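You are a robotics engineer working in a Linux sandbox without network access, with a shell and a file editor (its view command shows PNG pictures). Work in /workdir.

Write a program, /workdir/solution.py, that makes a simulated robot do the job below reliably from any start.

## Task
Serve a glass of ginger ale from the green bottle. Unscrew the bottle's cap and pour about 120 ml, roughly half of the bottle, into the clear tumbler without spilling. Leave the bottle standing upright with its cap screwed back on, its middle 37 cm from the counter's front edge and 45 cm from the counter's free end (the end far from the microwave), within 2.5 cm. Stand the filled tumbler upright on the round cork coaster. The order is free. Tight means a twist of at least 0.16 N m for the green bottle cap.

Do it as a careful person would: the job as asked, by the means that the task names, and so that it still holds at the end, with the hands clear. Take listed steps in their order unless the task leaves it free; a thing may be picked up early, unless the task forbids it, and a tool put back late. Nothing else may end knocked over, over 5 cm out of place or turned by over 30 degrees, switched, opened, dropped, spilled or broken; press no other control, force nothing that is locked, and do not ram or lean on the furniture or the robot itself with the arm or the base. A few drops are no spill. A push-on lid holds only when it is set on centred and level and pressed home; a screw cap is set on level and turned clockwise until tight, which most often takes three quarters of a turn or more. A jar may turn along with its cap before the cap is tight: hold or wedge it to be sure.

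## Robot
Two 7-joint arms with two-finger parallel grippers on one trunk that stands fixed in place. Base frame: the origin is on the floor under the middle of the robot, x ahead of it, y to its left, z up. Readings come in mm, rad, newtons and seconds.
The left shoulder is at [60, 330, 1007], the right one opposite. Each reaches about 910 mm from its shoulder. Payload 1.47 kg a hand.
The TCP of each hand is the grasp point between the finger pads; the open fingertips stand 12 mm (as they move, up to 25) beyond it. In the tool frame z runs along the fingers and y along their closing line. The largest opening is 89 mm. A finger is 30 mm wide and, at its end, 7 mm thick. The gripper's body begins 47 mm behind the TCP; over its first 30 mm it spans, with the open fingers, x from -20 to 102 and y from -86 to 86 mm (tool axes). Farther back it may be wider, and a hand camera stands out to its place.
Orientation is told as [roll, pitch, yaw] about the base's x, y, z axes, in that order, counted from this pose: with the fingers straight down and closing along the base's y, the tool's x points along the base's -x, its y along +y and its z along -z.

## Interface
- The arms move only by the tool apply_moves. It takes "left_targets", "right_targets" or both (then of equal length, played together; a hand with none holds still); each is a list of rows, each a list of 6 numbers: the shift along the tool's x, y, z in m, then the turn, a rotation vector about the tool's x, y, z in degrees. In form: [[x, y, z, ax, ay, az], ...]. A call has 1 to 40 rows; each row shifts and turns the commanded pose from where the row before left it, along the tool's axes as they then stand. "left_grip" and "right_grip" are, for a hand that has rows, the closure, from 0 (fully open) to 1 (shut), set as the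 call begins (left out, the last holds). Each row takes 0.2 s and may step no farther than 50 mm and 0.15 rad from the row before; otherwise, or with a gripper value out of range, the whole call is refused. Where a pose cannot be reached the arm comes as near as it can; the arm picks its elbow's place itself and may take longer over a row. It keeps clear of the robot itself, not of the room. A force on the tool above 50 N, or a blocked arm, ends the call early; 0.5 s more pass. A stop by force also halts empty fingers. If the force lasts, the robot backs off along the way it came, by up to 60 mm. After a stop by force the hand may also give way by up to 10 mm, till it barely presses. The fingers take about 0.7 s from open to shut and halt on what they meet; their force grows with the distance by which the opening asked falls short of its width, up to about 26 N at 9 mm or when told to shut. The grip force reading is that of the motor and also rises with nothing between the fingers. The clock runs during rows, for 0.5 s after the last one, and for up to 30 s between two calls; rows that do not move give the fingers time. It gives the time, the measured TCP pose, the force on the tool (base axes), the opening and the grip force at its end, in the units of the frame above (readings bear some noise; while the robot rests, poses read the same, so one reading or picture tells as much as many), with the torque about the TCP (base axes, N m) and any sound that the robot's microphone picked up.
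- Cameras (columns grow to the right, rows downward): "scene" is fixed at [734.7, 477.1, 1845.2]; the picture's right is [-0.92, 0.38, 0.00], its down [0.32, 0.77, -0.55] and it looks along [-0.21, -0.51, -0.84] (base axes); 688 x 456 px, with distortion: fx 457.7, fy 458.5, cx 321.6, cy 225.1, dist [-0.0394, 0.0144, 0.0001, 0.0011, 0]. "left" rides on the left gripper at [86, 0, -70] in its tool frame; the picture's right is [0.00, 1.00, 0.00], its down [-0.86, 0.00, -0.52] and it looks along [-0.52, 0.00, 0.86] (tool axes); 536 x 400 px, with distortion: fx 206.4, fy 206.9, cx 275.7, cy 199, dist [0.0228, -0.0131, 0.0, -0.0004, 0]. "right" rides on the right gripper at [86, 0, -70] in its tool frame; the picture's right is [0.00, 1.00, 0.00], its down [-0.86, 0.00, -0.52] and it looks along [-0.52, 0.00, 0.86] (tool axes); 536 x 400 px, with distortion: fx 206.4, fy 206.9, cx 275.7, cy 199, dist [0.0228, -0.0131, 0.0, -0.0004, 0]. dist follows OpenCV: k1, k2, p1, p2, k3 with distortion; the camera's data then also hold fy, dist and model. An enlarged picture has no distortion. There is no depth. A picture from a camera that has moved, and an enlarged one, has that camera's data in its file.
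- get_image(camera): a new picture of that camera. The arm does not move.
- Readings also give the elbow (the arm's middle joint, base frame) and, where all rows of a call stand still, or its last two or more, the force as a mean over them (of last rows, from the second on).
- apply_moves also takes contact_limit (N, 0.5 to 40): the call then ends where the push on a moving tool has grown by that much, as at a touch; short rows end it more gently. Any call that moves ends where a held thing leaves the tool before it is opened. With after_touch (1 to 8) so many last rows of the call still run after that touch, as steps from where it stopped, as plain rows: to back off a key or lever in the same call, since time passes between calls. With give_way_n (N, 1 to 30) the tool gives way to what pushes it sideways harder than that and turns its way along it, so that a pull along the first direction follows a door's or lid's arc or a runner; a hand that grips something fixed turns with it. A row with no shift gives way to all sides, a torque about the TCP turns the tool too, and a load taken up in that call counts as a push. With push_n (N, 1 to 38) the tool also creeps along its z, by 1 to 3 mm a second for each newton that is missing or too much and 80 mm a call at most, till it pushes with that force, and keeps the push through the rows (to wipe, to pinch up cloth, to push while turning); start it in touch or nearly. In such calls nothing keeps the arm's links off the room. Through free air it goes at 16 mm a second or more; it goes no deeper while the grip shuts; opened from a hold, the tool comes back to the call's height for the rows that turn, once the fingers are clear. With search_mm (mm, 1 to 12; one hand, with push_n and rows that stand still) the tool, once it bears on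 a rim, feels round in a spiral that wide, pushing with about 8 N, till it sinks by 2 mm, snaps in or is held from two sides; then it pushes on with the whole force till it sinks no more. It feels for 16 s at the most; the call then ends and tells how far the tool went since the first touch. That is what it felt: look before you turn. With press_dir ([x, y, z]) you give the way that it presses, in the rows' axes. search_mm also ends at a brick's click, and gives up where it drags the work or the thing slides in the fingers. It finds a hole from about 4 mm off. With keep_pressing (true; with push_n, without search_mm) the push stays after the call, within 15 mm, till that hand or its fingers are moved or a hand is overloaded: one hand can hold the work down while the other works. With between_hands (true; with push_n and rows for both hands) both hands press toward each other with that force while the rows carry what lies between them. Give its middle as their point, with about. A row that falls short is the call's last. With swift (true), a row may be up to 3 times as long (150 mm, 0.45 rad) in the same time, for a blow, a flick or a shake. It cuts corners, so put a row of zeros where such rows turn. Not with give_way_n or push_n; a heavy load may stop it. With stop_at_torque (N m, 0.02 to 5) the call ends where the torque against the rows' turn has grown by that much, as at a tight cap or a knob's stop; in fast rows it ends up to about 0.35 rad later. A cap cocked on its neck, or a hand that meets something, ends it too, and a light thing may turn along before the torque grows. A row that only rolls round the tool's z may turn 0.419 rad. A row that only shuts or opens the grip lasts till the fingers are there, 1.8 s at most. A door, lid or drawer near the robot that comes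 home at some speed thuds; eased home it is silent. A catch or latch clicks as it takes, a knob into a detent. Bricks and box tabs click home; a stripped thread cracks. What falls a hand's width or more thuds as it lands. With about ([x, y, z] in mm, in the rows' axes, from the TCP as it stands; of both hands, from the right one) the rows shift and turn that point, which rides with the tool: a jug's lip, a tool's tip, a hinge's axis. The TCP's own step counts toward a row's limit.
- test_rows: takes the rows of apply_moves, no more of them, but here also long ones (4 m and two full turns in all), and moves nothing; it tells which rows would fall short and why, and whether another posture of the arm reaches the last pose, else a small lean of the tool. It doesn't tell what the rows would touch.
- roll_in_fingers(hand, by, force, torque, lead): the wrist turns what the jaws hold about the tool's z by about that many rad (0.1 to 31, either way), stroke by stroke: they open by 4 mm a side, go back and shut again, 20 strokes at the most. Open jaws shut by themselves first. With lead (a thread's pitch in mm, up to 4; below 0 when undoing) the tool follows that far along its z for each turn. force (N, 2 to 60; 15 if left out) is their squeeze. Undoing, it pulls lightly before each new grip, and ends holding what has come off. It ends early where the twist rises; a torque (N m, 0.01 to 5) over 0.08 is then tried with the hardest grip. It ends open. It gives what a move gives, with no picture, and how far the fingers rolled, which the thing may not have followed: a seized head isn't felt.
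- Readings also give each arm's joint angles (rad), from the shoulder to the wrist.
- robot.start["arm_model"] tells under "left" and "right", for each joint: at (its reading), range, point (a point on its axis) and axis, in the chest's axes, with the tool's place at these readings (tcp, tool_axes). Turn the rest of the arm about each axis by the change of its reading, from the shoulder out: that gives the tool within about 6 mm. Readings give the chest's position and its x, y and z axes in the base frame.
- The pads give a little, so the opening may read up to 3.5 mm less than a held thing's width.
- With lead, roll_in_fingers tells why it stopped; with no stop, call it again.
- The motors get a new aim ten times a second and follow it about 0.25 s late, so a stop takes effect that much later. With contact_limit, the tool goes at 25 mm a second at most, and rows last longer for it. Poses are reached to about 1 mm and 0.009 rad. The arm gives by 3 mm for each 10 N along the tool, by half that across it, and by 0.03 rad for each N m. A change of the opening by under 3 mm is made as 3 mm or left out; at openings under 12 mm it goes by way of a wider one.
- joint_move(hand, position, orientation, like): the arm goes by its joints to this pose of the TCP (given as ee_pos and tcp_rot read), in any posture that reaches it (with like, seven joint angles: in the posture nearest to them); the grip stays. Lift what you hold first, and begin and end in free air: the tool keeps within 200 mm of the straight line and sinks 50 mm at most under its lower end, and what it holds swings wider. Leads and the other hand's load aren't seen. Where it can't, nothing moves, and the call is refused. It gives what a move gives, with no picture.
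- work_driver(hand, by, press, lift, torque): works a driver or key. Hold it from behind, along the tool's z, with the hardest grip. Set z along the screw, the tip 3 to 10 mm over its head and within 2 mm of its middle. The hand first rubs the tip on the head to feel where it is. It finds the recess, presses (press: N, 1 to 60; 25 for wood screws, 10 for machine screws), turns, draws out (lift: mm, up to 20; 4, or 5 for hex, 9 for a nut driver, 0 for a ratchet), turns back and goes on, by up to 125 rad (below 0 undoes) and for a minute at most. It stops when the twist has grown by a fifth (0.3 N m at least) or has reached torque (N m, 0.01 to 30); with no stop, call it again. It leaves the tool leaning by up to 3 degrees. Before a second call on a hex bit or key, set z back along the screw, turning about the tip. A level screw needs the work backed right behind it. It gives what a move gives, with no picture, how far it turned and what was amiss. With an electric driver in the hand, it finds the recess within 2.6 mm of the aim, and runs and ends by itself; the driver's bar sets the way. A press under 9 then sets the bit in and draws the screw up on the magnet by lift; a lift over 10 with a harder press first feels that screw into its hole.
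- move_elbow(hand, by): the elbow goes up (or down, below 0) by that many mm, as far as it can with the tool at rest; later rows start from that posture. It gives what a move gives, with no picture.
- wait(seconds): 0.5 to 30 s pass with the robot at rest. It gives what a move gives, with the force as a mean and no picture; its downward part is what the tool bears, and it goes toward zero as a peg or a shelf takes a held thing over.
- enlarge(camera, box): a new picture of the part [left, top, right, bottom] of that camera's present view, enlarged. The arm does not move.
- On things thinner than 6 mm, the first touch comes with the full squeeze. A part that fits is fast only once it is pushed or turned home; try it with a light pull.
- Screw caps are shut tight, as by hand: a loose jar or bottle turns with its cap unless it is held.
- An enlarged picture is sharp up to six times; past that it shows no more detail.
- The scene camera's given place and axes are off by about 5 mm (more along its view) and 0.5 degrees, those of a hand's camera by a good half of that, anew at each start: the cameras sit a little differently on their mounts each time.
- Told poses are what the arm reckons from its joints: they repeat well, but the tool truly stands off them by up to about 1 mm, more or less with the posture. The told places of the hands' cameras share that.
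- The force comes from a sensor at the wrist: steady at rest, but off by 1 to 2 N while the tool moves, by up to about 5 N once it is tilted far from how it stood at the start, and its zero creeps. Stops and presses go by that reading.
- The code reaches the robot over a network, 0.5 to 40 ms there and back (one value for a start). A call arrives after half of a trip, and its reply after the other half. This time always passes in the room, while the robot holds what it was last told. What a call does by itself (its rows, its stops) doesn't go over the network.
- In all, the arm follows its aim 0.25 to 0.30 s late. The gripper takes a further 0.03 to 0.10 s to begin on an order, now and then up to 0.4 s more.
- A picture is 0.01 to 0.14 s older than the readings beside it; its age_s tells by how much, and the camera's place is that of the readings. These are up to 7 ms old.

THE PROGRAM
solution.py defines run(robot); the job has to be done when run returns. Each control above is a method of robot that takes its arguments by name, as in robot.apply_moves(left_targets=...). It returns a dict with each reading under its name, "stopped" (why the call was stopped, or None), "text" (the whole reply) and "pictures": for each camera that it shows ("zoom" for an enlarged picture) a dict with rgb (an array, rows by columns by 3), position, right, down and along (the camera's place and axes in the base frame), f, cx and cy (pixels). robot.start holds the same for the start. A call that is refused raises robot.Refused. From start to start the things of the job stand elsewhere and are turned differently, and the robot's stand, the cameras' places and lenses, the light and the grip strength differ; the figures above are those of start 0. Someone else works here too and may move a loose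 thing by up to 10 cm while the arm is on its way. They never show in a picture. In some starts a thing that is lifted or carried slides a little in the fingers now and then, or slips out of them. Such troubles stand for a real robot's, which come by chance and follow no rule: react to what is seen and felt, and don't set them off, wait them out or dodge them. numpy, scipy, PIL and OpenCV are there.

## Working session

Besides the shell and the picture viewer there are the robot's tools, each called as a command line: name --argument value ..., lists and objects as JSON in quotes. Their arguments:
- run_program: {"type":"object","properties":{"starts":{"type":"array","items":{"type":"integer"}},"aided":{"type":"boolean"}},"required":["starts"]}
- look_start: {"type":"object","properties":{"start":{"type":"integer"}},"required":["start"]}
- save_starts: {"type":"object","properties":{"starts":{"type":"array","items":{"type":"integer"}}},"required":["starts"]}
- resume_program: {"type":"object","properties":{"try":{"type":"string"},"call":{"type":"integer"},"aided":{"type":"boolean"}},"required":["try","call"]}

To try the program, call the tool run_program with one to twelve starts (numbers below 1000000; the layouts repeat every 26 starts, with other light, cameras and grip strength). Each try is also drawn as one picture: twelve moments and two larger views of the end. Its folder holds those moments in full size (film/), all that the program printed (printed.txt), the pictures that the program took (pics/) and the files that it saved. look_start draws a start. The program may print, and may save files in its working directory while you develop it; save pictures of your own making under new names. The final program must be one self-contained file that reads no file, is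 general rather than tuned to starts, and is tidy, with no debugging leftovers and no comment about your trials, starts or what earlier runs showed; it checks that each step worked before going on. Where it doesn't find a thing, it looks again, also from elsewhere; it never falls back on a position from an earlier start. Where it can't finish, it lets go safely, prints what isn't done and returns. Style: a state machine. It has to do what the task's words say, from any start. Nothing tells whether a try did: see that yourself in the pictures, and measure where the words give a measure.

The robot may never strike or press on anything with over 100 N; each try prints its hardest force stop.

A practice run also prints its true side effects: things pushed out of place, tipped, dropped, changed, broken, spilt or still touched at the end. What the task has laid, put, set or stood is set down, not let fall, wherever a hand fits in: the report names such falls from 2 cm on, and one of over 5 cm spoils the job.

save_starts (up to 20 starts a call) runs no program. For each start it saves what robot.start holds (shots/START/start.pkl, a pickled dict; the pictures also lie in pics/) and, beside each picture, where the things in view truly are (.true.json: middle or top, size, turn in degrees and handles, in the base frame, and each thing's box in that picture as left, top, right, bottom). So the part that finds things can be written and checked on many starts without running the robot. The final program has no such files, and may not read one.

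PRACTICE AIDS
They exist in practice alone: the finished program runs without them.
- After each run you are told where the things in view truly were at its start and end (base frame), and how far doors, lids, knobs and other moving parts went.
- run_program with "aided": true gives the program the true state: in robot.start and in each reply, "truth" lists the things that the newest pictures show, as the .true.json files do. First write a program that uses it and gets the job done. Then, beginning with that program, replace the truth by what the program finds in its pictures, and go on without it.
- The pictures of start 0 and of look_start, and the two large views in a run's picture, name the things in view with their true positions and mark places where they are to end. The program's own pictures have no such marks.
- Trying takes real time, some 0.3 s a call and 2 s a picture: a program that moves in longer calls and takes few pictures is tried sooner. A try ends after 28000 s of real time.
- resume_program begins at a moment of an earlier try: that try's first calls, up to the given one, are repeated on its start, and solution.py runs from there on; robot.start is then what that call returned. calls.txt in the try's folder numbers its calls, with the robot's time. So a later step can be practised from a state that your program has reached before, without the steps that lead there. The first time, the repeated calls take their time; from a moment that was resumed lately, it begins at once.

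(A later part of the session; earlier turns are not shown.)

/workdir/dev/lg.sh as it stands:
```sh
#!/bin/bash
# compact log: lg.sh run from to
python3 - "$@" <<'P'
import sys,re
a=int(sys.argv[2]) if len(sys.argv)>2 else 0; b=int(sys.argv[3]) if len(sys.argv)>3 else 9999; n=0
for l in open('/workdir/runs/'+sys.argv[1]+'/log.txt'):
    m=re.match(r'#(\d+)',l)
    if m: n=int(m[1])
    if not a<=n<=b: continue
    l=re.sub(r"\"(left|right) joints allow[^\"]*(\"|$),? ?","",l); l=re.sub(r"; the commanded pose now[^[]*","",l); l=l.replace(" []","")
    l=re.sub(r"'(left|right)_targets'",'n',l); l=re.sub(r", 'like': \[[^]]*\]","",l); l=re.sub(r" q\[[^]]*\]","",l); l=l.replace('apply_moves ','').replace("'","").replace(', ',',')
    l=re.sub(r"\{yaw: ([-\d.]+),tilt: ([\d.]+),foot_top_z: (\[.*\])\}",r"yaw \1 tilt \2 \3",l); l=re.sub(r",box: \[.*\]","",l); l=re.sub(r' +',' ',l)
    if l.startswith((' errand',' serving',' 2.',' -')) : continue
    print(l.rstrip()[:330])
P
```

View /workdir/my/a.png

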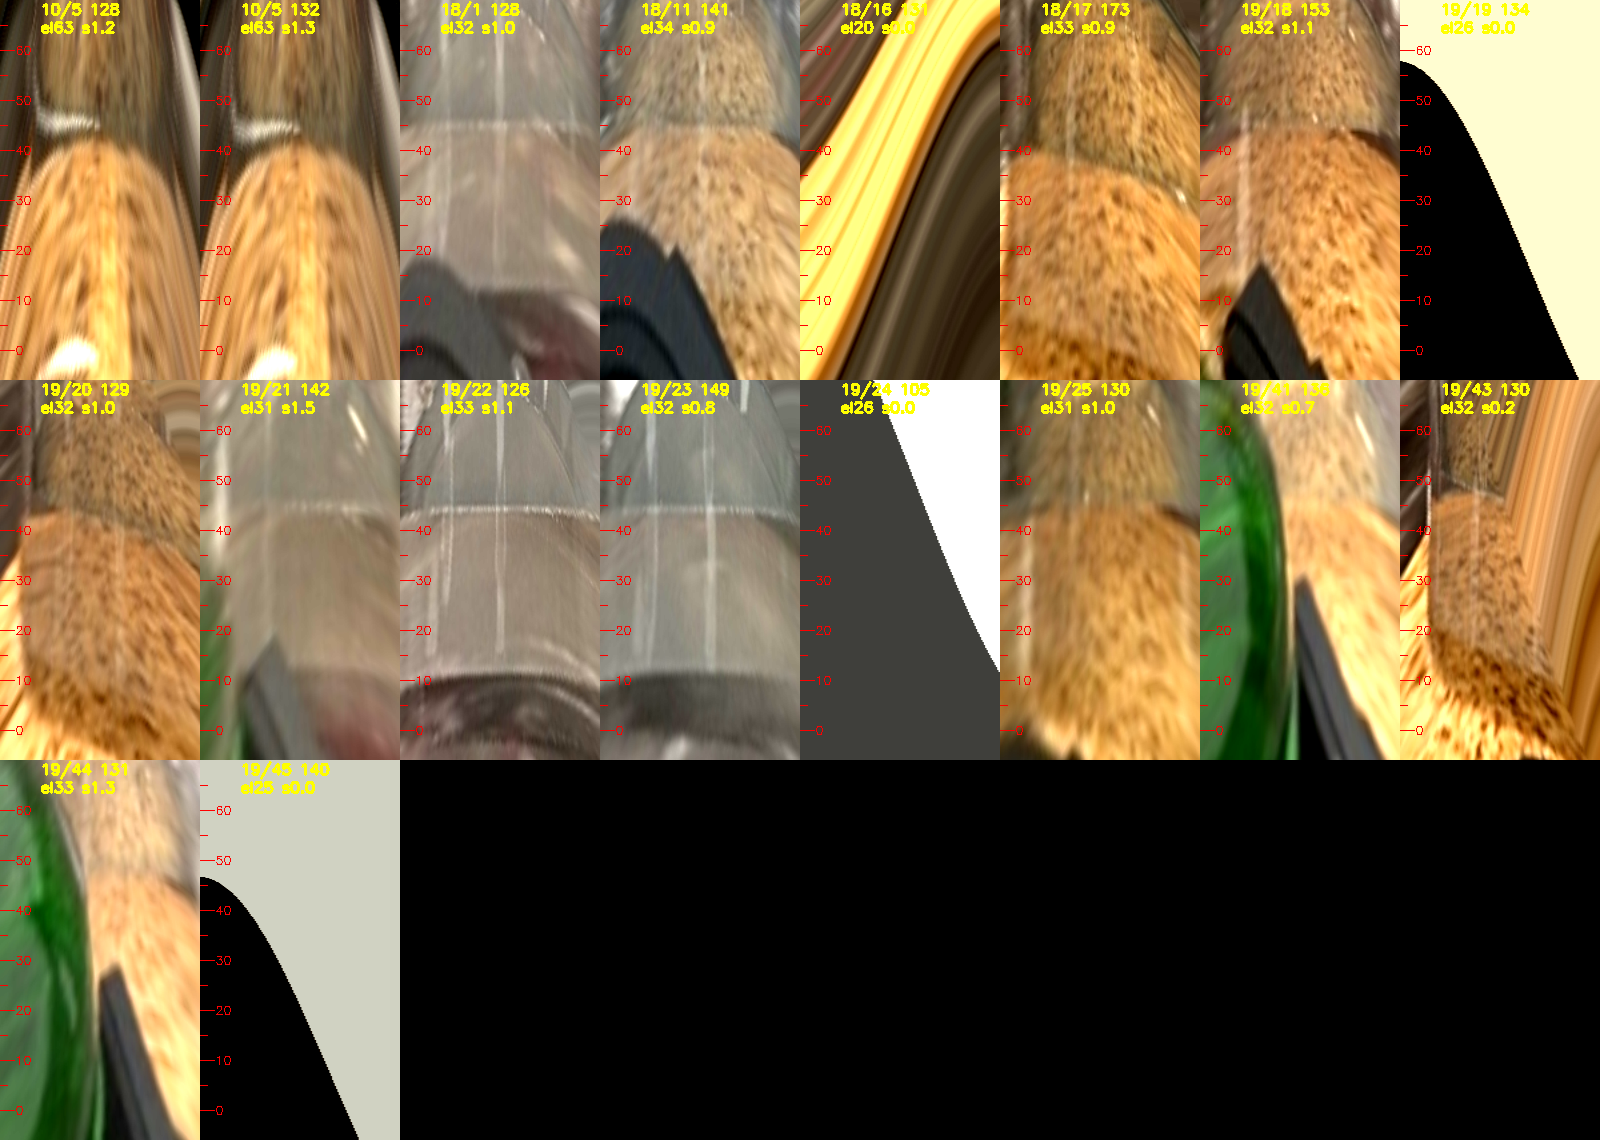

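```bash
cd /workdir/dev; ./lg.sh 019_start22 160 186 | sed 's/STOP stopped in row/STOP/; s/| r p\[349.*//' | cut -c1-230; ./lg.sh 019_start24 138 168 | sed 's/STOP stopped in row/STOP/' | cut -c1-250
```

```text
#160 t=405.7 (2s) enlarge {camera: left}
 find tumbler 1 [([610.0,119.6,924.0],2.6),([610.0,119.6,924.0],2.6),([619.5,132.0,924.0],0.26),([589.1,100.6,924.0],0.2)]
#161 t=407.2 (6s) {n: 3} | l p[602.0,170.4,1059.1] w88.9 F[0.2,-0.1,0.1] T[0.02,0.02,-0.02]
#162 t=407.2 (1s) enlarge {camera: left}
 find tumbler 1 [([610.3,119.1,924.0],2.73),([610.3,119.1,924.0],2.73),([624.8,93.6,924.0],0.19),([591.0,135.6,924.0],0.15)]
#163 t=411.3 (13s) {n: 9,contact_limit: 4.0} | l p[610.4,118.5,998.0] w88.9 F[0.0,-0.3,0.0] T[0.04,-0.01,0.0]
#164 t=411.3 (3s) enlarge {camera: left}
 find tumbler 1 [([609.4,119.6,924.0],2.56),([609.4,119.6,924.0],2.56),([601.3,102.3,924.0],0.33),([629.6,108.3,924.0],0.16)]
#165 t=412.6 (5s) wait {seconds: 0.5} | l p[610.5,118.8,998.3] w88.9 F[0.04,-0.29,-0.11] T[0.03,-0.01,-0.01] 
#166 t=414.3 (6s) {n: 1,left_grip: 1.0} | l p[610.5,119.2,998.8] w77.6 F[0.75,-0.14,-0.01] T[0.02,-0.02,0.02]
#167 t=414.3 (3s) enlarge {camera: scene}
 find bottle 1 [([462.0,87.9,924.9],2.08)]
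#168 t=414.3 (2s) enlarge {camera: scene}
 find coaster 1 [([436.4,190.4,924.9],1.2)]
#169 t=415.8 (4s) wait {seconds: 0.5} | l p[610.5,119.2,998.8] w77.6 F[0.05,-0.2,-0.28] T[-0.01,-0.01,0.0] 
#170 t=417.6 (7s) {n: 4,contact_limit: 9.0} | l p[610.3,118.7,1030.6] w78.0 F[-0.4,-0.6,-4.2] T[0.04,-0.06,0.04]
 truth tumbler [611. 118. 979.] yaw -81.0 tilt 0 [933.0,1025.0]
#171 t=418.6 (4s) wait {seconds: 0.5} | l p[610.4,118.7,1030.8] w78.0 F[-0.33,-0.68,-4.05] T[0.05,-0.05,0.03] 
#172 t=422.9 (15s) {n: 10,contact_limit: 1.8} | l p[523.9,154.4,1030.7] w78.0 F[-0.4,-0.6,-3.9] T[0.08,-0.06,0.04]
 truth tumbler [524. 154. 979.] yaw -81.0 tilt 0 [933.0,1025.0]
#173 t=423.9 (4s) wait {seconds: 0.5} | l p[524.1,154.1,1030.9] w78.0 F[-0.29,-0.66,-3.9] T[0.07,-0.05,0.03] 
#174 t=427.3 (9s) {n: 10,contact_limit: 1.8} | l p[468.8,176.0,1031.5] w78.0 F[-1.0,-0.5,-1.1] T[0.11,-0.01,0.06] STOP 8 (left hand): the force on the tool changed by as much as was asked["stopped in row 8 (left hand): the force o
 truth tumbler [468. 176. 977.] yaw -81.0 tilt 0 [931.0,1023.0]
#175 t=428.3 (4s) wait {seconds: 0.5} | l p[468.8,175.9,1031.5] w78.0 F[-0.67,-0.5,-0.84] T[0.07,-0.05,0.03] 
#176 t=430.3 (9s) {n: 7} | l p[435.2,187.5,1042.4] w78.0 F[0.2,-0.6,-3.8] T[0.08,0.01,-0.01]
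 truth tumbler [435. 187. 988.] yaw -81.0 tilt 0 [942.0,1034.0]
#177 t=431.9 (5s) {n: 14,contact_limit: 3.5} | l p[436.4,187.7,1031.5] w78.0 F[-0.1,-0.2,-3.0] T[0.07,-0.06,0.02] STOP 5 (left hand): the force on the tool changed by as much as was asked["stopped in row 5 (left hand): the force o
 truth tumbler [436. 188. 977.] yaw -81.0 tilt 0 [931.0,1023.0]
#178 t=432.9 (3s) wait {seconds: 0.5} | l p[435.5,187.3,1031.6] w78.0 F[-0.17,-0.27,-3.36] T[0.05,-0.04,0.04] 
 truth tumbler [435. 187. 977.] yaw -81.0 tilt 0 [931.0,1024.0]
#179 t=433.9 (4s) {n: 10,contact_limit: 3.5} | l p[436.0,187.3,1031.5] w78.0 F[-0.3,-0.2,-2.8] T[0.09,-0.1,0.06] STOP 2 (left hand): the force on the tool changed by as much as was asked["stopped in row 2 (left hand): the force on
#180 t=434.9 (5s) wait {seconds: 0.5} | l p[436.0,187.2,1031.5] w78.0 F[-0.2,-0.17,-2.93] T[0.09,-0.09,0.05] 
#181 t=435.9 (2s) {n: 10,contact_limit: 3.5} | l p[436.0,187.4,1031.5] w78.0 F[0.1,-0.3,-2.7] T[0.06,-0.1,0.03] STOP 2 (left hand): the force on the tool changed by as much as was asked["stopped in row 2 (left hand): the force on 
#182 t=437.0 (4s) wait {seconds: 0.5} | l p[435.9,187.2,1031.5] w78.0 F[-0.13,-0.13,-2.99] T[0.07,-0.1,0.05] 
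 !! #182 transfer TROUBLE the tumbler has not touched down
transfer: the tumbler has not touched down
===== recover
#183 t=438.0 (4s) {n: 10,contact_limit: 3.5} | l p[435.9,187.5,1031.5] w78.0 F[-0.3,0.0,-2.5] T[0.08,-0.11,0.06] STOP 2 (left hand): the force on the tool changed by as much as was asked["stopped in row 2 (left hand): the force on
#184 t=439.0 (3s) wait {seconds: 0.5} | l p[435.9,187.3,1031.5] w78.0 F[-0.28,-0.07,-2.85] T[0.07,-0.08,0.05] 
#185 t=440.0 (3s) {n: 10,contact_limit: 3.5} | l p[435.9,187.6,1031.5] w78.0 F[0.1,-0.3,-2.6] T[0.06,-0.1,0.03] STOP 2 (left hand): the force on the tool changed by as much as was asked["stopped in row 2 (left hand): the force on 
#186 t=441.0 (3s) wait {seconds: 0.5} | l p[435.9,187.4,1031.5] w78.0 F[-0.08,-0.07,-2.77] T[0.06,-0.08,0.03] 
#138 t=373.4 (6s) joint_move {hand: right} | r p[679.0,-65.8,1151.0] w88.8 F[0.1,-0.1,0.7] T[-0.06,0.06,-0.02]
#139 t=373.4 (2s) enlarge {camera: right}
 find tumbler 1 [([727.6,-44.5,925.9],2.19),([727.6,-44.5,925.9],2.19),([752.8,-56.0,925.9],0.23),([723.6,-68.3,925.9],0.16)]
#140 t=374.7 (5s) {n: 2} | r p[680.2,-64.3,1060.8] w88.8 F[0.0,-0.4,0.6] T[-0.04,0.05,0.01]
#141 t=374.7 (2s) enlarge {camera: right}
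 find tumbler 1 [([727.4,-45.0,925.9],2.23),([727.4,-45.0,925.9],2.23),([711.1,-43.0,925.9],0.21),([739.2,-56.0,925.9],0.2)]
#142 t=378.7 (12s) {n: 8,contact_limit: 4.0} | r p[727.4,-45.4,999.8] w88.8 F[0.6,-0.5,0.4] T[-0.01,0.1,0.05]
#143 t=378.7 (2s) enlarge {camera: right}
 find tumbler 1 [([726.6,-44.8,925.9],2.48),([726.6,-44.8,925.9],2.48),([732.9,-21.0,925.9],0.29),([745.9,-48.5,925.9],0.26)]
#144 t=380.0 (4s) wait {seconds: 0.5} | l p[350.4,519.8,1214.9] w88.3 F[0.42,-0.48,0.21] T[0.08,0.04,-0.01] | r p[727.3,-45.4,999.8] w88.8 F[0.59,-0.47,0.56] T[-0.03,0.1,0.04]
#145 t=381.5 (5s) {n: 1,right_grip: 1.0} | r p[727.2,-45.2,1000.0] w77.6 F[0.49,-0.39,0.79] T[-0.03,0.1,0.03]
#146 t=381.5 (2s) enlarge {camera: left}
 find bottle 1 [([492.1,60.5,925.9],2.23)]
#147 t=381.5 (2s) enlarge {camera: left}
 find coaster 1 [([394.3,113.8,925.9],1.61)]
#148 t=382.9 (4s) wait {seconds: 0.5} | l p[350.4,519.8,1214.9] w88.3 F[0.41,-0.44,0.27] T[0.09,0.06,-0.01] | r p[727.2,-45.1,1000.0] w77.6 F[0.54,-0.56,0.79] T[-0.02,0.1,0.05]
#149 t=384.7 (7s) {n: 4,contact_limit: 9.0} | r p[728.1,-45.0,1032.0] w77.6 F[0.3,0.1,-3.4] T[-0.08,0.07,-0.02]
 truth tumbler [ 730. -44. 1003.] yaw -27.0 tilt 0 [957.0,1049.0]
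#150 t=385.7 (4s) wait {seconds: 0.5} | l p[350.2,519.8,1215.0] w88.3 F[0.42,-0.49,0.27] T[0.09,0.07,-0.01] | r p[728.0,-45.0,1031.8] w77.6 F[0.1,0.03,-3.27] T[-0.1,0.07,-0.04]
#151 t=397.9 (45s) {n: 29,contact_limit: 1.8} | r p[465.2,-164.3,1032.8] w77.6 F[0.3,-0.4,-3.2] T[-0.04,0.1,0.03]
 truth tumbler [ 469. -164. 1001.] yaw -28.0 tilt 2 [953.0,1048.0]
#152 t=398.9 (5s) wait {seconds: 0.5} | l p[350.1,519.8,1215.0] w88.3 F[0.38,-0.23,0.42] T[0.05,0.04,-0.01] | r p[465.3,-164.3,1032.5] w77.6 F[0.52,-0.13,-3.31] T[-0.08,0.11,-0.01]
#153 t=411.1 (45s) {n: 29,contact_limit: 1.8} | r p[395.3,114.3,1033.6] w77.6 F[0.2,-0.4,-3.2] T[-0.05,0.09,0.01]
 truth tumbler [402. 118. 993.] yaw -28.0 tilt 4 [944.0,1042.0]
#154 t=412.1 (4s) wait {seconds: 0.5} | l p[350.1,519.9,1215.0] w88.3 F[0.28,-0.4,0.36] T[0.08,0.03,-0.01] | r p[394.8,114.9,1033.8] w77.6 F[0.31,-0.3,-3.39] T[-0.02,0.07,0.03]
#155 t=412.1 (2s) enlarge {camera: right}
 find coaster 1 [([393.6,111.0,925.9],1.27)]
#156 t=413.3 (4s) wait {seconds: 0.5} | l p[350.1,519.9,1215.0] w88.3 F[0.3,-0.39,0.4] T[0.06,0.03,-0.02] | r p[394.8,114.9,1033.8] w77.6 F[0.39,-0.32,-3.64] T[-0.02,0.09,0.04]
#157 t=414.0 (3s) {n: 1,contact_limit: 1.8} | r p[394.3,111.4,1031.5] w77.6 F[0.4,-0.4,-3.3] T[-0.05,0.12,0.02]
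 truth tumbler [400. 114. 991.] yaw -28.0 tilt 3 [942.0,1040.0]
#158 t=415.1 (3s) wait {seconds: 0.5} | l p[350.1,519.8,1215.0] w88.3 F[0.28,-0.37,0.41] T[0.06,0.03,-0.02] | r p[394.2,111.3,1031.4] w77.6 F[0.26,-0.03,-3.36] T[-0.07,0.08,-0.02]
#159 t=416.7 (6s) {n: 10,contact_limit: 3.5} | r p[393.7,111.3,1019.6] w77.6 F[0.2,-0.3,-2.7] T[-0.06,0.11,0.01] STOP 6 (right hand): the force on the tool changed by as much as was asked["stopped in row 6 (right hand): the force on the tool changed 
 truth tumbler [400. 114. 979.] yaw -28.0 tilt 3 [930.0,1028.0]
#160 t=417.8 (4s) wait {seconds: 0.5} | l p[350.1,519.9,1215.0] w88.3 F[0.24,-0.2,0.47] T[0.05,0.0,-0.02] | r p[393.9,111.4,1019.6] w77.6 F[0.17,-0.33,-2.67] T[-0.06,0.13,0.01]
#161 t=418.8 (4s) {n: 7,contact_limit: 3.5} | r p[394.0,111.5,1019.5] w77.6 F[0.2,-0.8,-2.0] T[-0.02,0.18,0.05] STOP 2 (right hand): the force on the tool changed by as much as was asked["stopped in row 2 (right hand): the force on the tool changed b
#162 t=419.8 (4s) wait {seconds: 0.5} | l p[350.1,519.9,1215.0] w88.3 F[0.27,-0.26,0.42] T[0.06,0.01,-0.02] | r p[394.2,111.6,1019.5] w77.6 F[0.3,-0.53,-2.2] T[-0.03,0.16,0.04]
#163 t=420.8 (5s) {n: 7,contact_limit: 3.5} | r p[393.7,111.1,1019.4] w77.6 F[0.1,-0.3,-1.9] T[-0.08,0.19,0.01] STOP 2 (right hand): the force on the tool changed by as much as was asked["stopped in row 2 (right hand): the force on the tool changed b
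#164 t=421.9 (4s) wait {seconds: 0.5} | l p[350.1,519.8,1215.0] w88.3 F[0.19,-0.34,0.34] T[0.08,0.0,-0.01] | r p[393.9,111.2,1019.4] w77.6 F[0.29,-0.41,-2.18] T[-0.07,0.18,0.02]
 !! #164 transfer TROUBLE the tumbler has not touched down
transfer: the tumbler has not touched down
===== recover
#165 t=422.9 (4s) {n: 7,contact_limit: 3.5} | r p[394.0,111.3,1019.3] w77.6 F[0.4,-0.3,-2.1] T[-0.06,0.16,0.02] STOP 2 (right hand): the force on the tool changed by as much as was asked["stopped in row 2 (right hand): the force on the tool changed b
#166 t=423.9 (3s) wait {seconds: 0.5} | l p[350.1,519.8,1215.0] w88.3 F[0.2,-0.27,0.32] T[0.05,0.01,-0.02] | r p[394.2,111.4,1019.4] w77.6 F[0.34,-0.28,-2.33] T[-0.06,0.14,0.01]
#167 t=424.9 (4s) {n: 7,contact_limit: 3.5} | r p[393.8,111.5,1019.3] w77.6 F[0.2,-0.5,-2.1] T[-0.04,0.13,0.03] STOP 3 (right hand): the force on the tool changed by as much as was asked["stopped in row 3 (right hand): the force on the tool changed b
#168 t=426.0 (3s) wait {seconds: 0.5} | l p[350.1,519.9,1215.0] w88.3 F[0.18,-0.24,0.29] T[0.04,0.03,-0.02] | r p[393.9,111.5,1019.3] w77.6 F[0.05,-0.42,-2.21] T[-0.05,0.14,0.02]
```

```bash
cd /workdir/dev; ./lg.sh 019_start18 44 62 | sed 's/STOP stopped in row/STOP/; s/| r p\[349.*//' | cut -c1-230; ./lg.sh 019_start43 180 192 | sed 's/STOP stopped in row/STOP/' | cut -c1-250; grep -n "#18[345] " /workdir/runs/019_start43/log.txt | cut -c1-400; ./lg.sh 019_start18 192 230 | sed 's/STOP stopped in row/STOP/; s/| l p\[3[45].*| r/| r/' | cut -c1-170
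```

```text
#44 t=102.9 (2s) {n: 4} | r p[604.5,-321.2,992.6] w88.8 F[-1.9,-2.0,-2.5] T[0.45,-0.12,-0.2]
#45 t=102.9 (2s) enlarge {camera: right}
 find bottle 1 [([627.4,-246.4,923.9],1.87)]
#46 t=102.9 (2s) enlarge {camera: right}
 level 105.25
#47 t=107.2 (6s) {n: 8,contact_limit: 4.0} | r p[627.7,-247.1,984.8] w88.8 F[-2.5,-1.8,-2.7] T[0.44,-0.16,-0.29]
#48 t=107.2 (2s) enlarge {camera: right}
 find bottle 1 [([626.9,-246.8,923.9],1.9),([626.5,-247.5,923.9],1.77)]
#49 t=108.4 (2s) wait {seconds: 0.5} | l p[350.0,520.0,1215.1] w88.8 F[-0.19,-0.04,-0.02] T[-0.01,-0.02,0.0] | r p[627.7,-247.4,984.9] w88.8 F[-2.55,-1.86,-2.61] T[0.48,-0.17,-0.29]
#50 t=110.1 (3s) {n: 1,right_grip: 1.0} | r p[627.7,-247.3,985.0] w52.8 F[-2.43,-1.81,-2.63] T[0.45,-0.17,-0.3]
#51 t=110.1 (1s) enlarge {camera: left}
 find coaster 1 [([530.7,308.9,923.9],1.86)]
#52 t=110.1 (2s) enlarge {camera: right}
 find tumbler 1 [([528.9,291.9,929.9],1.19),([525.2,304.1,929.9],0.06),([548.4,301.9,929.9],0.05),([518.3,322.8,929.9],-0.1)]
 !! #52 transfer TROUBLE the tumbler has moved by 17 mm
transfer: the tumbler has moved by 17 mm
===== recover
#53 t=111.6 (3s) {n: 3,contact_limit: 3.5} | r p[627.7,-247.3,985.0] w52.8 F[-2.3,-1.8,-2.3] T[0.46,-0.16,-0.27] STOP 3 (right hand): the force on the tool changed by as much as was asked["stopped in row 3 (right hand): the force 
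#54 t=112.6 (2s) wait {seconds: 0.5} | l p[350.0,520.0,1215.1] w88.8 F[-0.16,-0.06,-0.11] T[-0.01,-0.01,0.01] | r p[627.7,-247.3,985.0] w52.8 F[-2.19,-1.86,-2.35] T[0.45,-0.16,-0.28]
#55 t=113.8 (2s) {n: 1,right_grip: 0.0} | r p[627.7,-247.3,985.0] w88.8 F[-2.46,-1.84,-2.65] T[0.45,-0.16,-0.27]
#56 t=115.0 (3s) {n: 3} | r p[605.0,-324.2,992.0] w88.8 F[-2.4,-1.1,-3.3] T[0.53,-0.16,-0.3]
#57 t=116.3 (2s) {n: 4} | r p[605.4,-323.7,1148.9] w88.8 F[-2.4,-1.4,-2.9] T[0.48,-0.16,-0.29]
#58 t=116.3 (1s) enlarge {camera: right}
 find bottle 1 [([628.2,-246.1,923.9],1.75)]
#59 t=116.3 (1s) enlarge {camera: left}
 find coaster 1 [([530.7,308.9,923.9],1.89)]
#60 t=116.3 (1s) enlarge {camera: right}
 find tumbler 1 [([532.9,304.9,929.9],1.38),([525.4,295.2,929.9],0.52),([506.2,296.1,929.9],0.11),([505.2,279.6,929.9],0.11)]
===== decide
 resting None
===== prepare
 resting None
===== transfer
#61 t=122.6 (6s) joint_move {hand: left} | l p[350.0,520.0,1215.1] w88.8 F[-0.4,-0.2,-0.1] T[0.03,-0.05,0.0]
#62 t=122.6 (2s) enlarge {camera: right}
 find bottle 1 [([628.3,-245.9,923.9],1.76)]
#180 t=453.7 (2s) wait {seconds: 0.5} | l p[752.6,-100.4,1079.2] w30.0 F[-0.24,-0.99,0.5] T[0.05,0.02,0.14] | r p[349.9,-519.9,1215.0] w88.9 F[-0.21,-0.04,-0.06] T[-0.01,-0.05,-0.01]
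#181 t=455.1 (3s) {n: 1,left_grip: 0.0} | l p[752.6,-100.5,1079.1] w88.9 F[-0.36,-0.91,0.29] T[0.07,0.01,0.13]
#182 t=457.0 (4s) {n: 3} | l p[692.6,-61.6,1112.2] w88.9 F[-0.2,-0.7,0.2] T[0.05,0.01,0.09]
#183 t=457.0 (2s) enlarge {camera: left}
 find bottle 1 [([753.8,-101.9,924.3],2.0)]
#184 t=458.7 (2s) {n: 1} | l p[691.7,-61.4,1149.3] w88.9 F[-0.3,-0.6,0.1] T[0.04,-0.01,0.1]
===== decide
 resting namespace(spot=array([534.2 ,195.8 ,924.34]),yaw=np.float64(-34.003570114221965),swing=np.float64(90.0),cost=np.float64(5.750144484087489))
===== inspect
#185 joint_move {hand: left} REFUSED joint_move was refused: it found no way there; nothing moved
 !! #185 inspect TROUBLE joint_move was refused: it found no way there; nothing moved
inspect: joint_move was refused: it found no way there; nothing moved
===== recover
#186 t=458.7 (1s) enlarge {camera: left}
 find bottle 1 [([753.5,-102.0,924.3],1.96)]
#187 t=458.7 (2s) enlarge {camera: scene}
 find coaster 1 [([620.4,39.9,924.3],1.88)]
#188 t=458.7 (2s) enlarge {camera: scene}
 find tumbler 1 [([619.0,38.6,930.3],2.56),([619.0,38.6,930.3],2.56),([640.0,61.6,930.3],0.6),([591.0,28.8,930.3],0.23)]
===== decide
 resting namespace(spot=array([534.2 ,195.8 ,924.34]),yaw=np.float64(-34.003570114221965),swing=np.float64(90.0),cost=np.float64(5.750144484087489))
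===== inspect
#189 t=462.4 (5s) joint_move {hand: left} | l p[349.5,520.5,1215.0] w88.9 F[0.2,-0.1,0.4] T[0.01,0.03,0.0]
#190 t=463.1 (1s) joint_move {hand: right} | r p[349.9,-519.9,1215.0] w88.9 F[-0.1,-0.2,0.0] T[0.02,-0.04,-0.02]
#191 t=463.1 (2s) enlarge {camera: scene}
 find bottle 1 [([753.5,-101.6,924.3],1.99)]
#192 t=463.1 (2s) enlarge {camera: scene}
 find coaster 1 [([620.4,39.9,924.3],1.89)]
331:#183 t=457.0 (2s) enlarge {'camera': 'left', 'box': [182, 153, 371, 294]}  
333:#184 t=458.7 (2s) apply_moves {'left_targets': 1} | l p[691.7, -61.4, 1149.3] w88.9 F[-0.3, -0.6, 0.1] T[0.04, -0.01, 0.1] q[0.12, 0.38, 0.43, 1.62, -0.83, 0.04, 0.67]  ["left joints allow a turn about the tool's z of: [4.014, -3.84]"]
339:#185 joint_move {'hand': 'left', 'like': [0.27, -0.41, -0.58, 1.63, -0.23, 1.86, 0.19]} REFUSED joint_move was refused: it found no way there; nothing moved
340:  !! #185 inspect TROUBLE joint_move was refused: it found no way there; nothing moved
#192 t=445.5 (2s) wait {seconds: 0.5} | r p[461.1,182.9,984.6] w88.8 F[-1.99,-1.99,-3.88] T[0.62,-0.04,-0.3]
#193 t=447.2 (5s) {n: 1,right_grip: 1.0} | r p[460.9,183.0,984.6] w52.8 F[-2.11,-2.04,-3.84] T[0.63,-0.06,-0.29]
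#194 t=447.2 (2s) enlarge {camera: left}
 find coaster 1 [([530.9,309.0,923.9],1.69)]
#195 t=447.2 (2s) enlarge {camera: right}
 find tumbler 1 [([529.2,300.8,929.9],1.08),([529.2,300.8,929.9],1.08),([511.9,284.1,929.9],0.29),([540.4,302.2,929.9],0.14)]
#196 t=448.7 (3s) wait {seconds: 0.5} | r p[460.9,183.0,984.6] w52.8 F[-2.07,-2.02,-3.91] T[0.62,-0.06,-0.29]
#197 t=450.4 (4s) {n: 3,contact_limit: 9.0} | r p[461.0,182.4,1010.6] w52.8 F[-2.3,-1.9,-5.1] T[0.62,-0.05,-0.34]
 truth green bottle [ 460. 184. 1026.] yaw -57.0 tilt 0 [951.0,1101.0]
 truth green bottle cap [ 460. 183. 1096.] yaw 34.0 tilt 0 [1089.0,1104.0]
#198 t=451.4 (3s) wait {seconds: 0.5} | r p[461.1,182.3,1010.4] w52.8 F[-2.2,-1.82,-5.12] T[0.61,-0.04,-0.31]
#199 t=453.3 (4s) {n: 21,contact_limit: 1.4} | r p[476.4,161.0,1010.5] w52.8 F[-1.9,-2.2,-5.1] T[0.61,-0.06,-0.29] STOP 4 (right hand): the force on the tool changed by a
 truth green bottle [ 476. 162. 1026.] yaw -59.0 tilt 0 [951.0,1101.0]
 truth green bottle cap [ 476. 162. 1096.] yaw 32.0 tilt 0 [1089.0,1104.0]
#200 t=454.3 (2s) wait {seconds: 0.5} | r p[476.3,161.1,1010.6] w52.8 F[-2.3,-1.92,-5.01] T[0.6,-0.06,-0.35]
#201 t=460.9 (16s) {n: 18,contact_limit: 1.4} | r p[560.6,45.4,1010.3] w52.8 F[-2.1,-1.9,-4.5] T[0.52,-0.12,-0.25] STOP 16 (right hand): the force on the tool changed by 
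 truth green bottle [ 560. 47. 1025.] yaw -67.0 tilt 0 [951.0,1100.0]
 truth green bottle cap [ 561. 47. 1096.] yaw 24.0 tilt 0 [1088.0,1104.0]
#202 t=461.9 (3s) wait {seconds: 0.5} | r p[560.5,45.5,1011.2] w52.8 F[-2.14,-1.92,-4.46] T[0.48,-0.11,-0.27]
#203 t=464.5 (6s) {n: 10,contact_limit: 3.5} | r p[560.8,45.6,984.4] w52.8 F[-2.0,-1.7,-3.4] T[0.5,-0.14,-0.26] STOP 10 (right hand): the force on the tool changed by as 
 truth green bottle [ 561. 47. 1000.] yaw -67.0 tilt 0 [925.0,1074.0]
 truth green bottle cap [ 561. 47. 1070.] yaw 24.0 tilt 0 [1062.0,1078.0]
#204 t=465.5 (3s) wait {seconds: 0.5} | r p[560.8,45.6,984.4] w52.8 F[-2.19,-1.8,-3.26] T[0.52,-0.15,-0.27]
#205 t=466.5 (3s) {n: 1,right_grip: 0.19} | r p[560.8,45.6,984.4] w72.0 F[-2.3,-1.86,-3.27] T[0.52,-0.13,-0.26]
 truth green bottle [561. 48. 999.] yaw -67.0 tilt 0 [925.0,1074.0]
#206 t=466.5 (2s) enlarge {camera: right}
 find bottle 1 [([560.6,44.9,923.9],1.67),([559.4,42.7,923.9],1.57)]
#207 t=467.4 (2s) {n: 1,contact_limit: 4.0} | r p[559.8,44.8,984.6] w72.0 F[-2.2,-2.1,-3.1] T[0.52,-0.11,-0.25]
#208 t=468.5 (2s) wait {seconds: 0.5} | r p[559.8,44.9,984.5] w72.0 F[-2.1,-2.09,-3.25] T[0.51,-0.12,-0.24]
#209 t=470.2 (4s) {n: 1,right_grip: 1.0} | r p[559.9,44.5,985.6] w52.8 F[-2.14,-2.46,-1.68] T[0.54,-0.04,-0.21]
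 truth green bottle [ 560. 48. 1000.] yaw -66.0 tilt 0 [925.0,1074.0]
#210 t=471.7 (4s) {n: 3,contact_limit: 9.0} | r p[559.9,44.9,1010.1] w52.5 F[-2.5,-2.0,-4.4] T[0.51,-0.13,-0.3]
 truth green bottle [ 560. 47. 1024.] yaw -62.0 tilt 0 [949.0,1099.0]
 truth green bottle cap [ 560. 47. 1094.] yaw 28.0 tilt 0 [1087.0,1102.0]
#211 t=472.8 (2s) wait {seconds: 0.5} | r p[560.1,44.8,1010.0] w52.5 F[-2.28,-1.83,-4.54] T[0.52,-0.13,-0.27]
#212 t=474.8 (5s) {n: 4,contact_limit: 1.4} | r p[582.6,16.1,1010.8] w52.5 F[-2.4,-1.8,-4.2] T[0.47,-0.13,-0.29]
 truth green bottle [ 583. 18. 1025.] yaw -64.0 tilt 1 [950.0,1100.0]
 truth green bottle cap [ 582. 18. 1095.] yaw 27.0 tilt 1 [1088.0,1103.0]
#213 t=475.8 (3s) wait {seconds: 0.5} | r p[582.3,16.3,1010.7] w52.5 F[-2.62,-1.63,-4.25] T[0.49,-0.14,-0.31]
 truth green bottle [ 582. 19. 1025.] yaw -64.0 tilt 1 [950.0,1100.0]
#214 t=479.9 (10s) {n: 21,contact_limit: 1.4} | r p[628.1,-48.9,1010.7] w52.5 F[-2.4,-1.4,-4.3] T[0.47,-0.16,-0.27] STOP 9 (right hand): the force on the tool changed by 
 truth green bottle [ 628. -46. 1025.] yaw -68.0 tilt 1 [950.0,1099.0]
 truth green bottle cap [ 628. -47. 1095.] yaw 23.0 tilt 1 [1087.0,1103.0]
#215 t=480.9 (2s) wait {seconds: 0.5} | r p[628.1,-48.7,1010.8] w52.5 F[-2.29,-1.54,-4.19] T[0.45,-0.16,-0.26]
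#216 t=486.6 (15s) {n: 13,contact_limit: 1.4} | r p[704.5,-151.7,1011.2] w51.5 F[-2.6,-1.7,-3.4] T[0.35,-0.16,-0.23]
 truth green bottle [ 705. -150. 1025.] yaw -72.0 tilt 0 [950.0,1100.0]
 truth green bottle cap [ 705. -150. 1096.] yaw 19.0 tilt 0 [1088.0,1103.0]
#217 t=487.6 (2s) wait {seconds: 0.5} | r p[704.4,-151.4,1011.2] w51.5 F[-2.6,-1.55,-3.52] T[0.36,-0.18,-0.24]
 truth green bottle cap [ 704. -150. 1095.] yaw 19.0 tilt 0 [1088.0,1103.0]
#218 t=490.1 (6s) {n: 10,contact_limit: 3.5} | r p[704.6,-151.1,985.8] w51.5 F[-2.2,-1.8,-2.2] T[0.35,-0.16,-0.19] STOP 10 (right hand): the force on the tool changed by 
 truth green bottle [ 705. -149. 1000.] yaw -72.0 tilt 0 [925.0,1074.0]
 truth green bottle cap [ 705. -150. 1070.] yaw 19.0 tilt 0 [1062.0,1078.0]
#219 t=491.1 (2s) wait {seconds: 0.5} | r p[704.6,-151.1,985.8] w51.5 F[-2.12,-1.62,-2.25] T[0.35,-0.17,-0.2]
#220 t=492.0 (2s) {n: 1,right_grip: 0.19} | r p[704.6,-151.1,985.8] w72.0 F[-2.36,-1.64,-2.35] T[0.37,-0.16,-0.21]
#221 t=492.0 (1s) enlarge {camera: right}
 find bottle 1 [([703.8,-151.9,923.9],1.74),([703.4,-153.6,923.9],1.63)]
#222 t=493.0 (1s) {n: 1,contact_limit: 4.0} | r p[703.4,-152.3,984.9] w72.0 F[-2.1,-1.8,-2.0] T[0.34,-0.14,-0.16]
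#223 t=494.1 (2s) wait {seconds: 0.5} | r p[703.4,-152.2,984.9] w72.0 F[-2.19,-1.88,-2.37] T[0.39,-0.16,-0.15]
#224 t=495.8 (3s) {n: 1,right_grip: 1.0} | r p[703.5,-152.2,984.9] w51.5 F[-2.1,-1.93,-2.3] T[0.39,-0.15,-0.17]
 truth green bottle [ 705. -148. 1000.] yaw -71.0 tilt 0 [925.0,1074.0]
#225 t=497.4 (3s) {n: 3,contact_limit: 9.0} | r p[703.3,-152.3,1011.4] w51.5 F[-2.6,-1.8,-3.8] T[0.39,-0.18,-0.23]
 truth green bottle [ 704. -148. 1026.] yaw -71.0 tilt 0 [951.0,1100.0]
 truth green bottle cap [ 704. -148. 1096.] yaw 20.0 tilt 0 [1089.0,1104.0]
#226 t=498.4 (2s) wait {seconds: 0.5} | r p[703.3,-152.3,1011.3] w51.5 F[-2.27,-1.86,-3.79] T[0.4,-0.18,-0.18]
#227 t=499.1 (1s) {n: 1,contact_limit: 1.4} | r p[704.4,-152.2,1010.6] w51.5 F[-2.5,-1.9,-3.9] T[0.4,-0.19,-0.21]
 truth green bottle [ 705. -148. 1025.] yaw -71.0 tilt 0 [951.0,1100.0]
#228 t=500.1 (2s) wait {seconds: 0.5} | r p[704.4,-152.2,1010.4] w51.5 F[-2.5,-1.76,-3.89] T[0.41,-0.19,-0.23]
#229 t=502.7 (6s) {n: 10,contact_limit: 3.5} | r p[704.7,-152.2,984.6] w51.5 F[-2.2,-1.9,-2.2] T[0.37,-0.16,-0.18] STOP 10 (right hand): the force on the tool changed by 
 truth green bottle [ 706. -148. 1000.] yaw -71.0 tilt 0 [925.0,1074.0]
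 truth green bottle cap [ 706. -148. 1070.] yaw 20.0 tilt 0 [1062.0,1078.0]
#230 t=503.7 (2s) wait {seconds: 0.5} | r p[704.7,-152.2,984.6] w51.5 F[-1.99,-1.79,-2.41] T[0.39,-0.17,-0.15]
```

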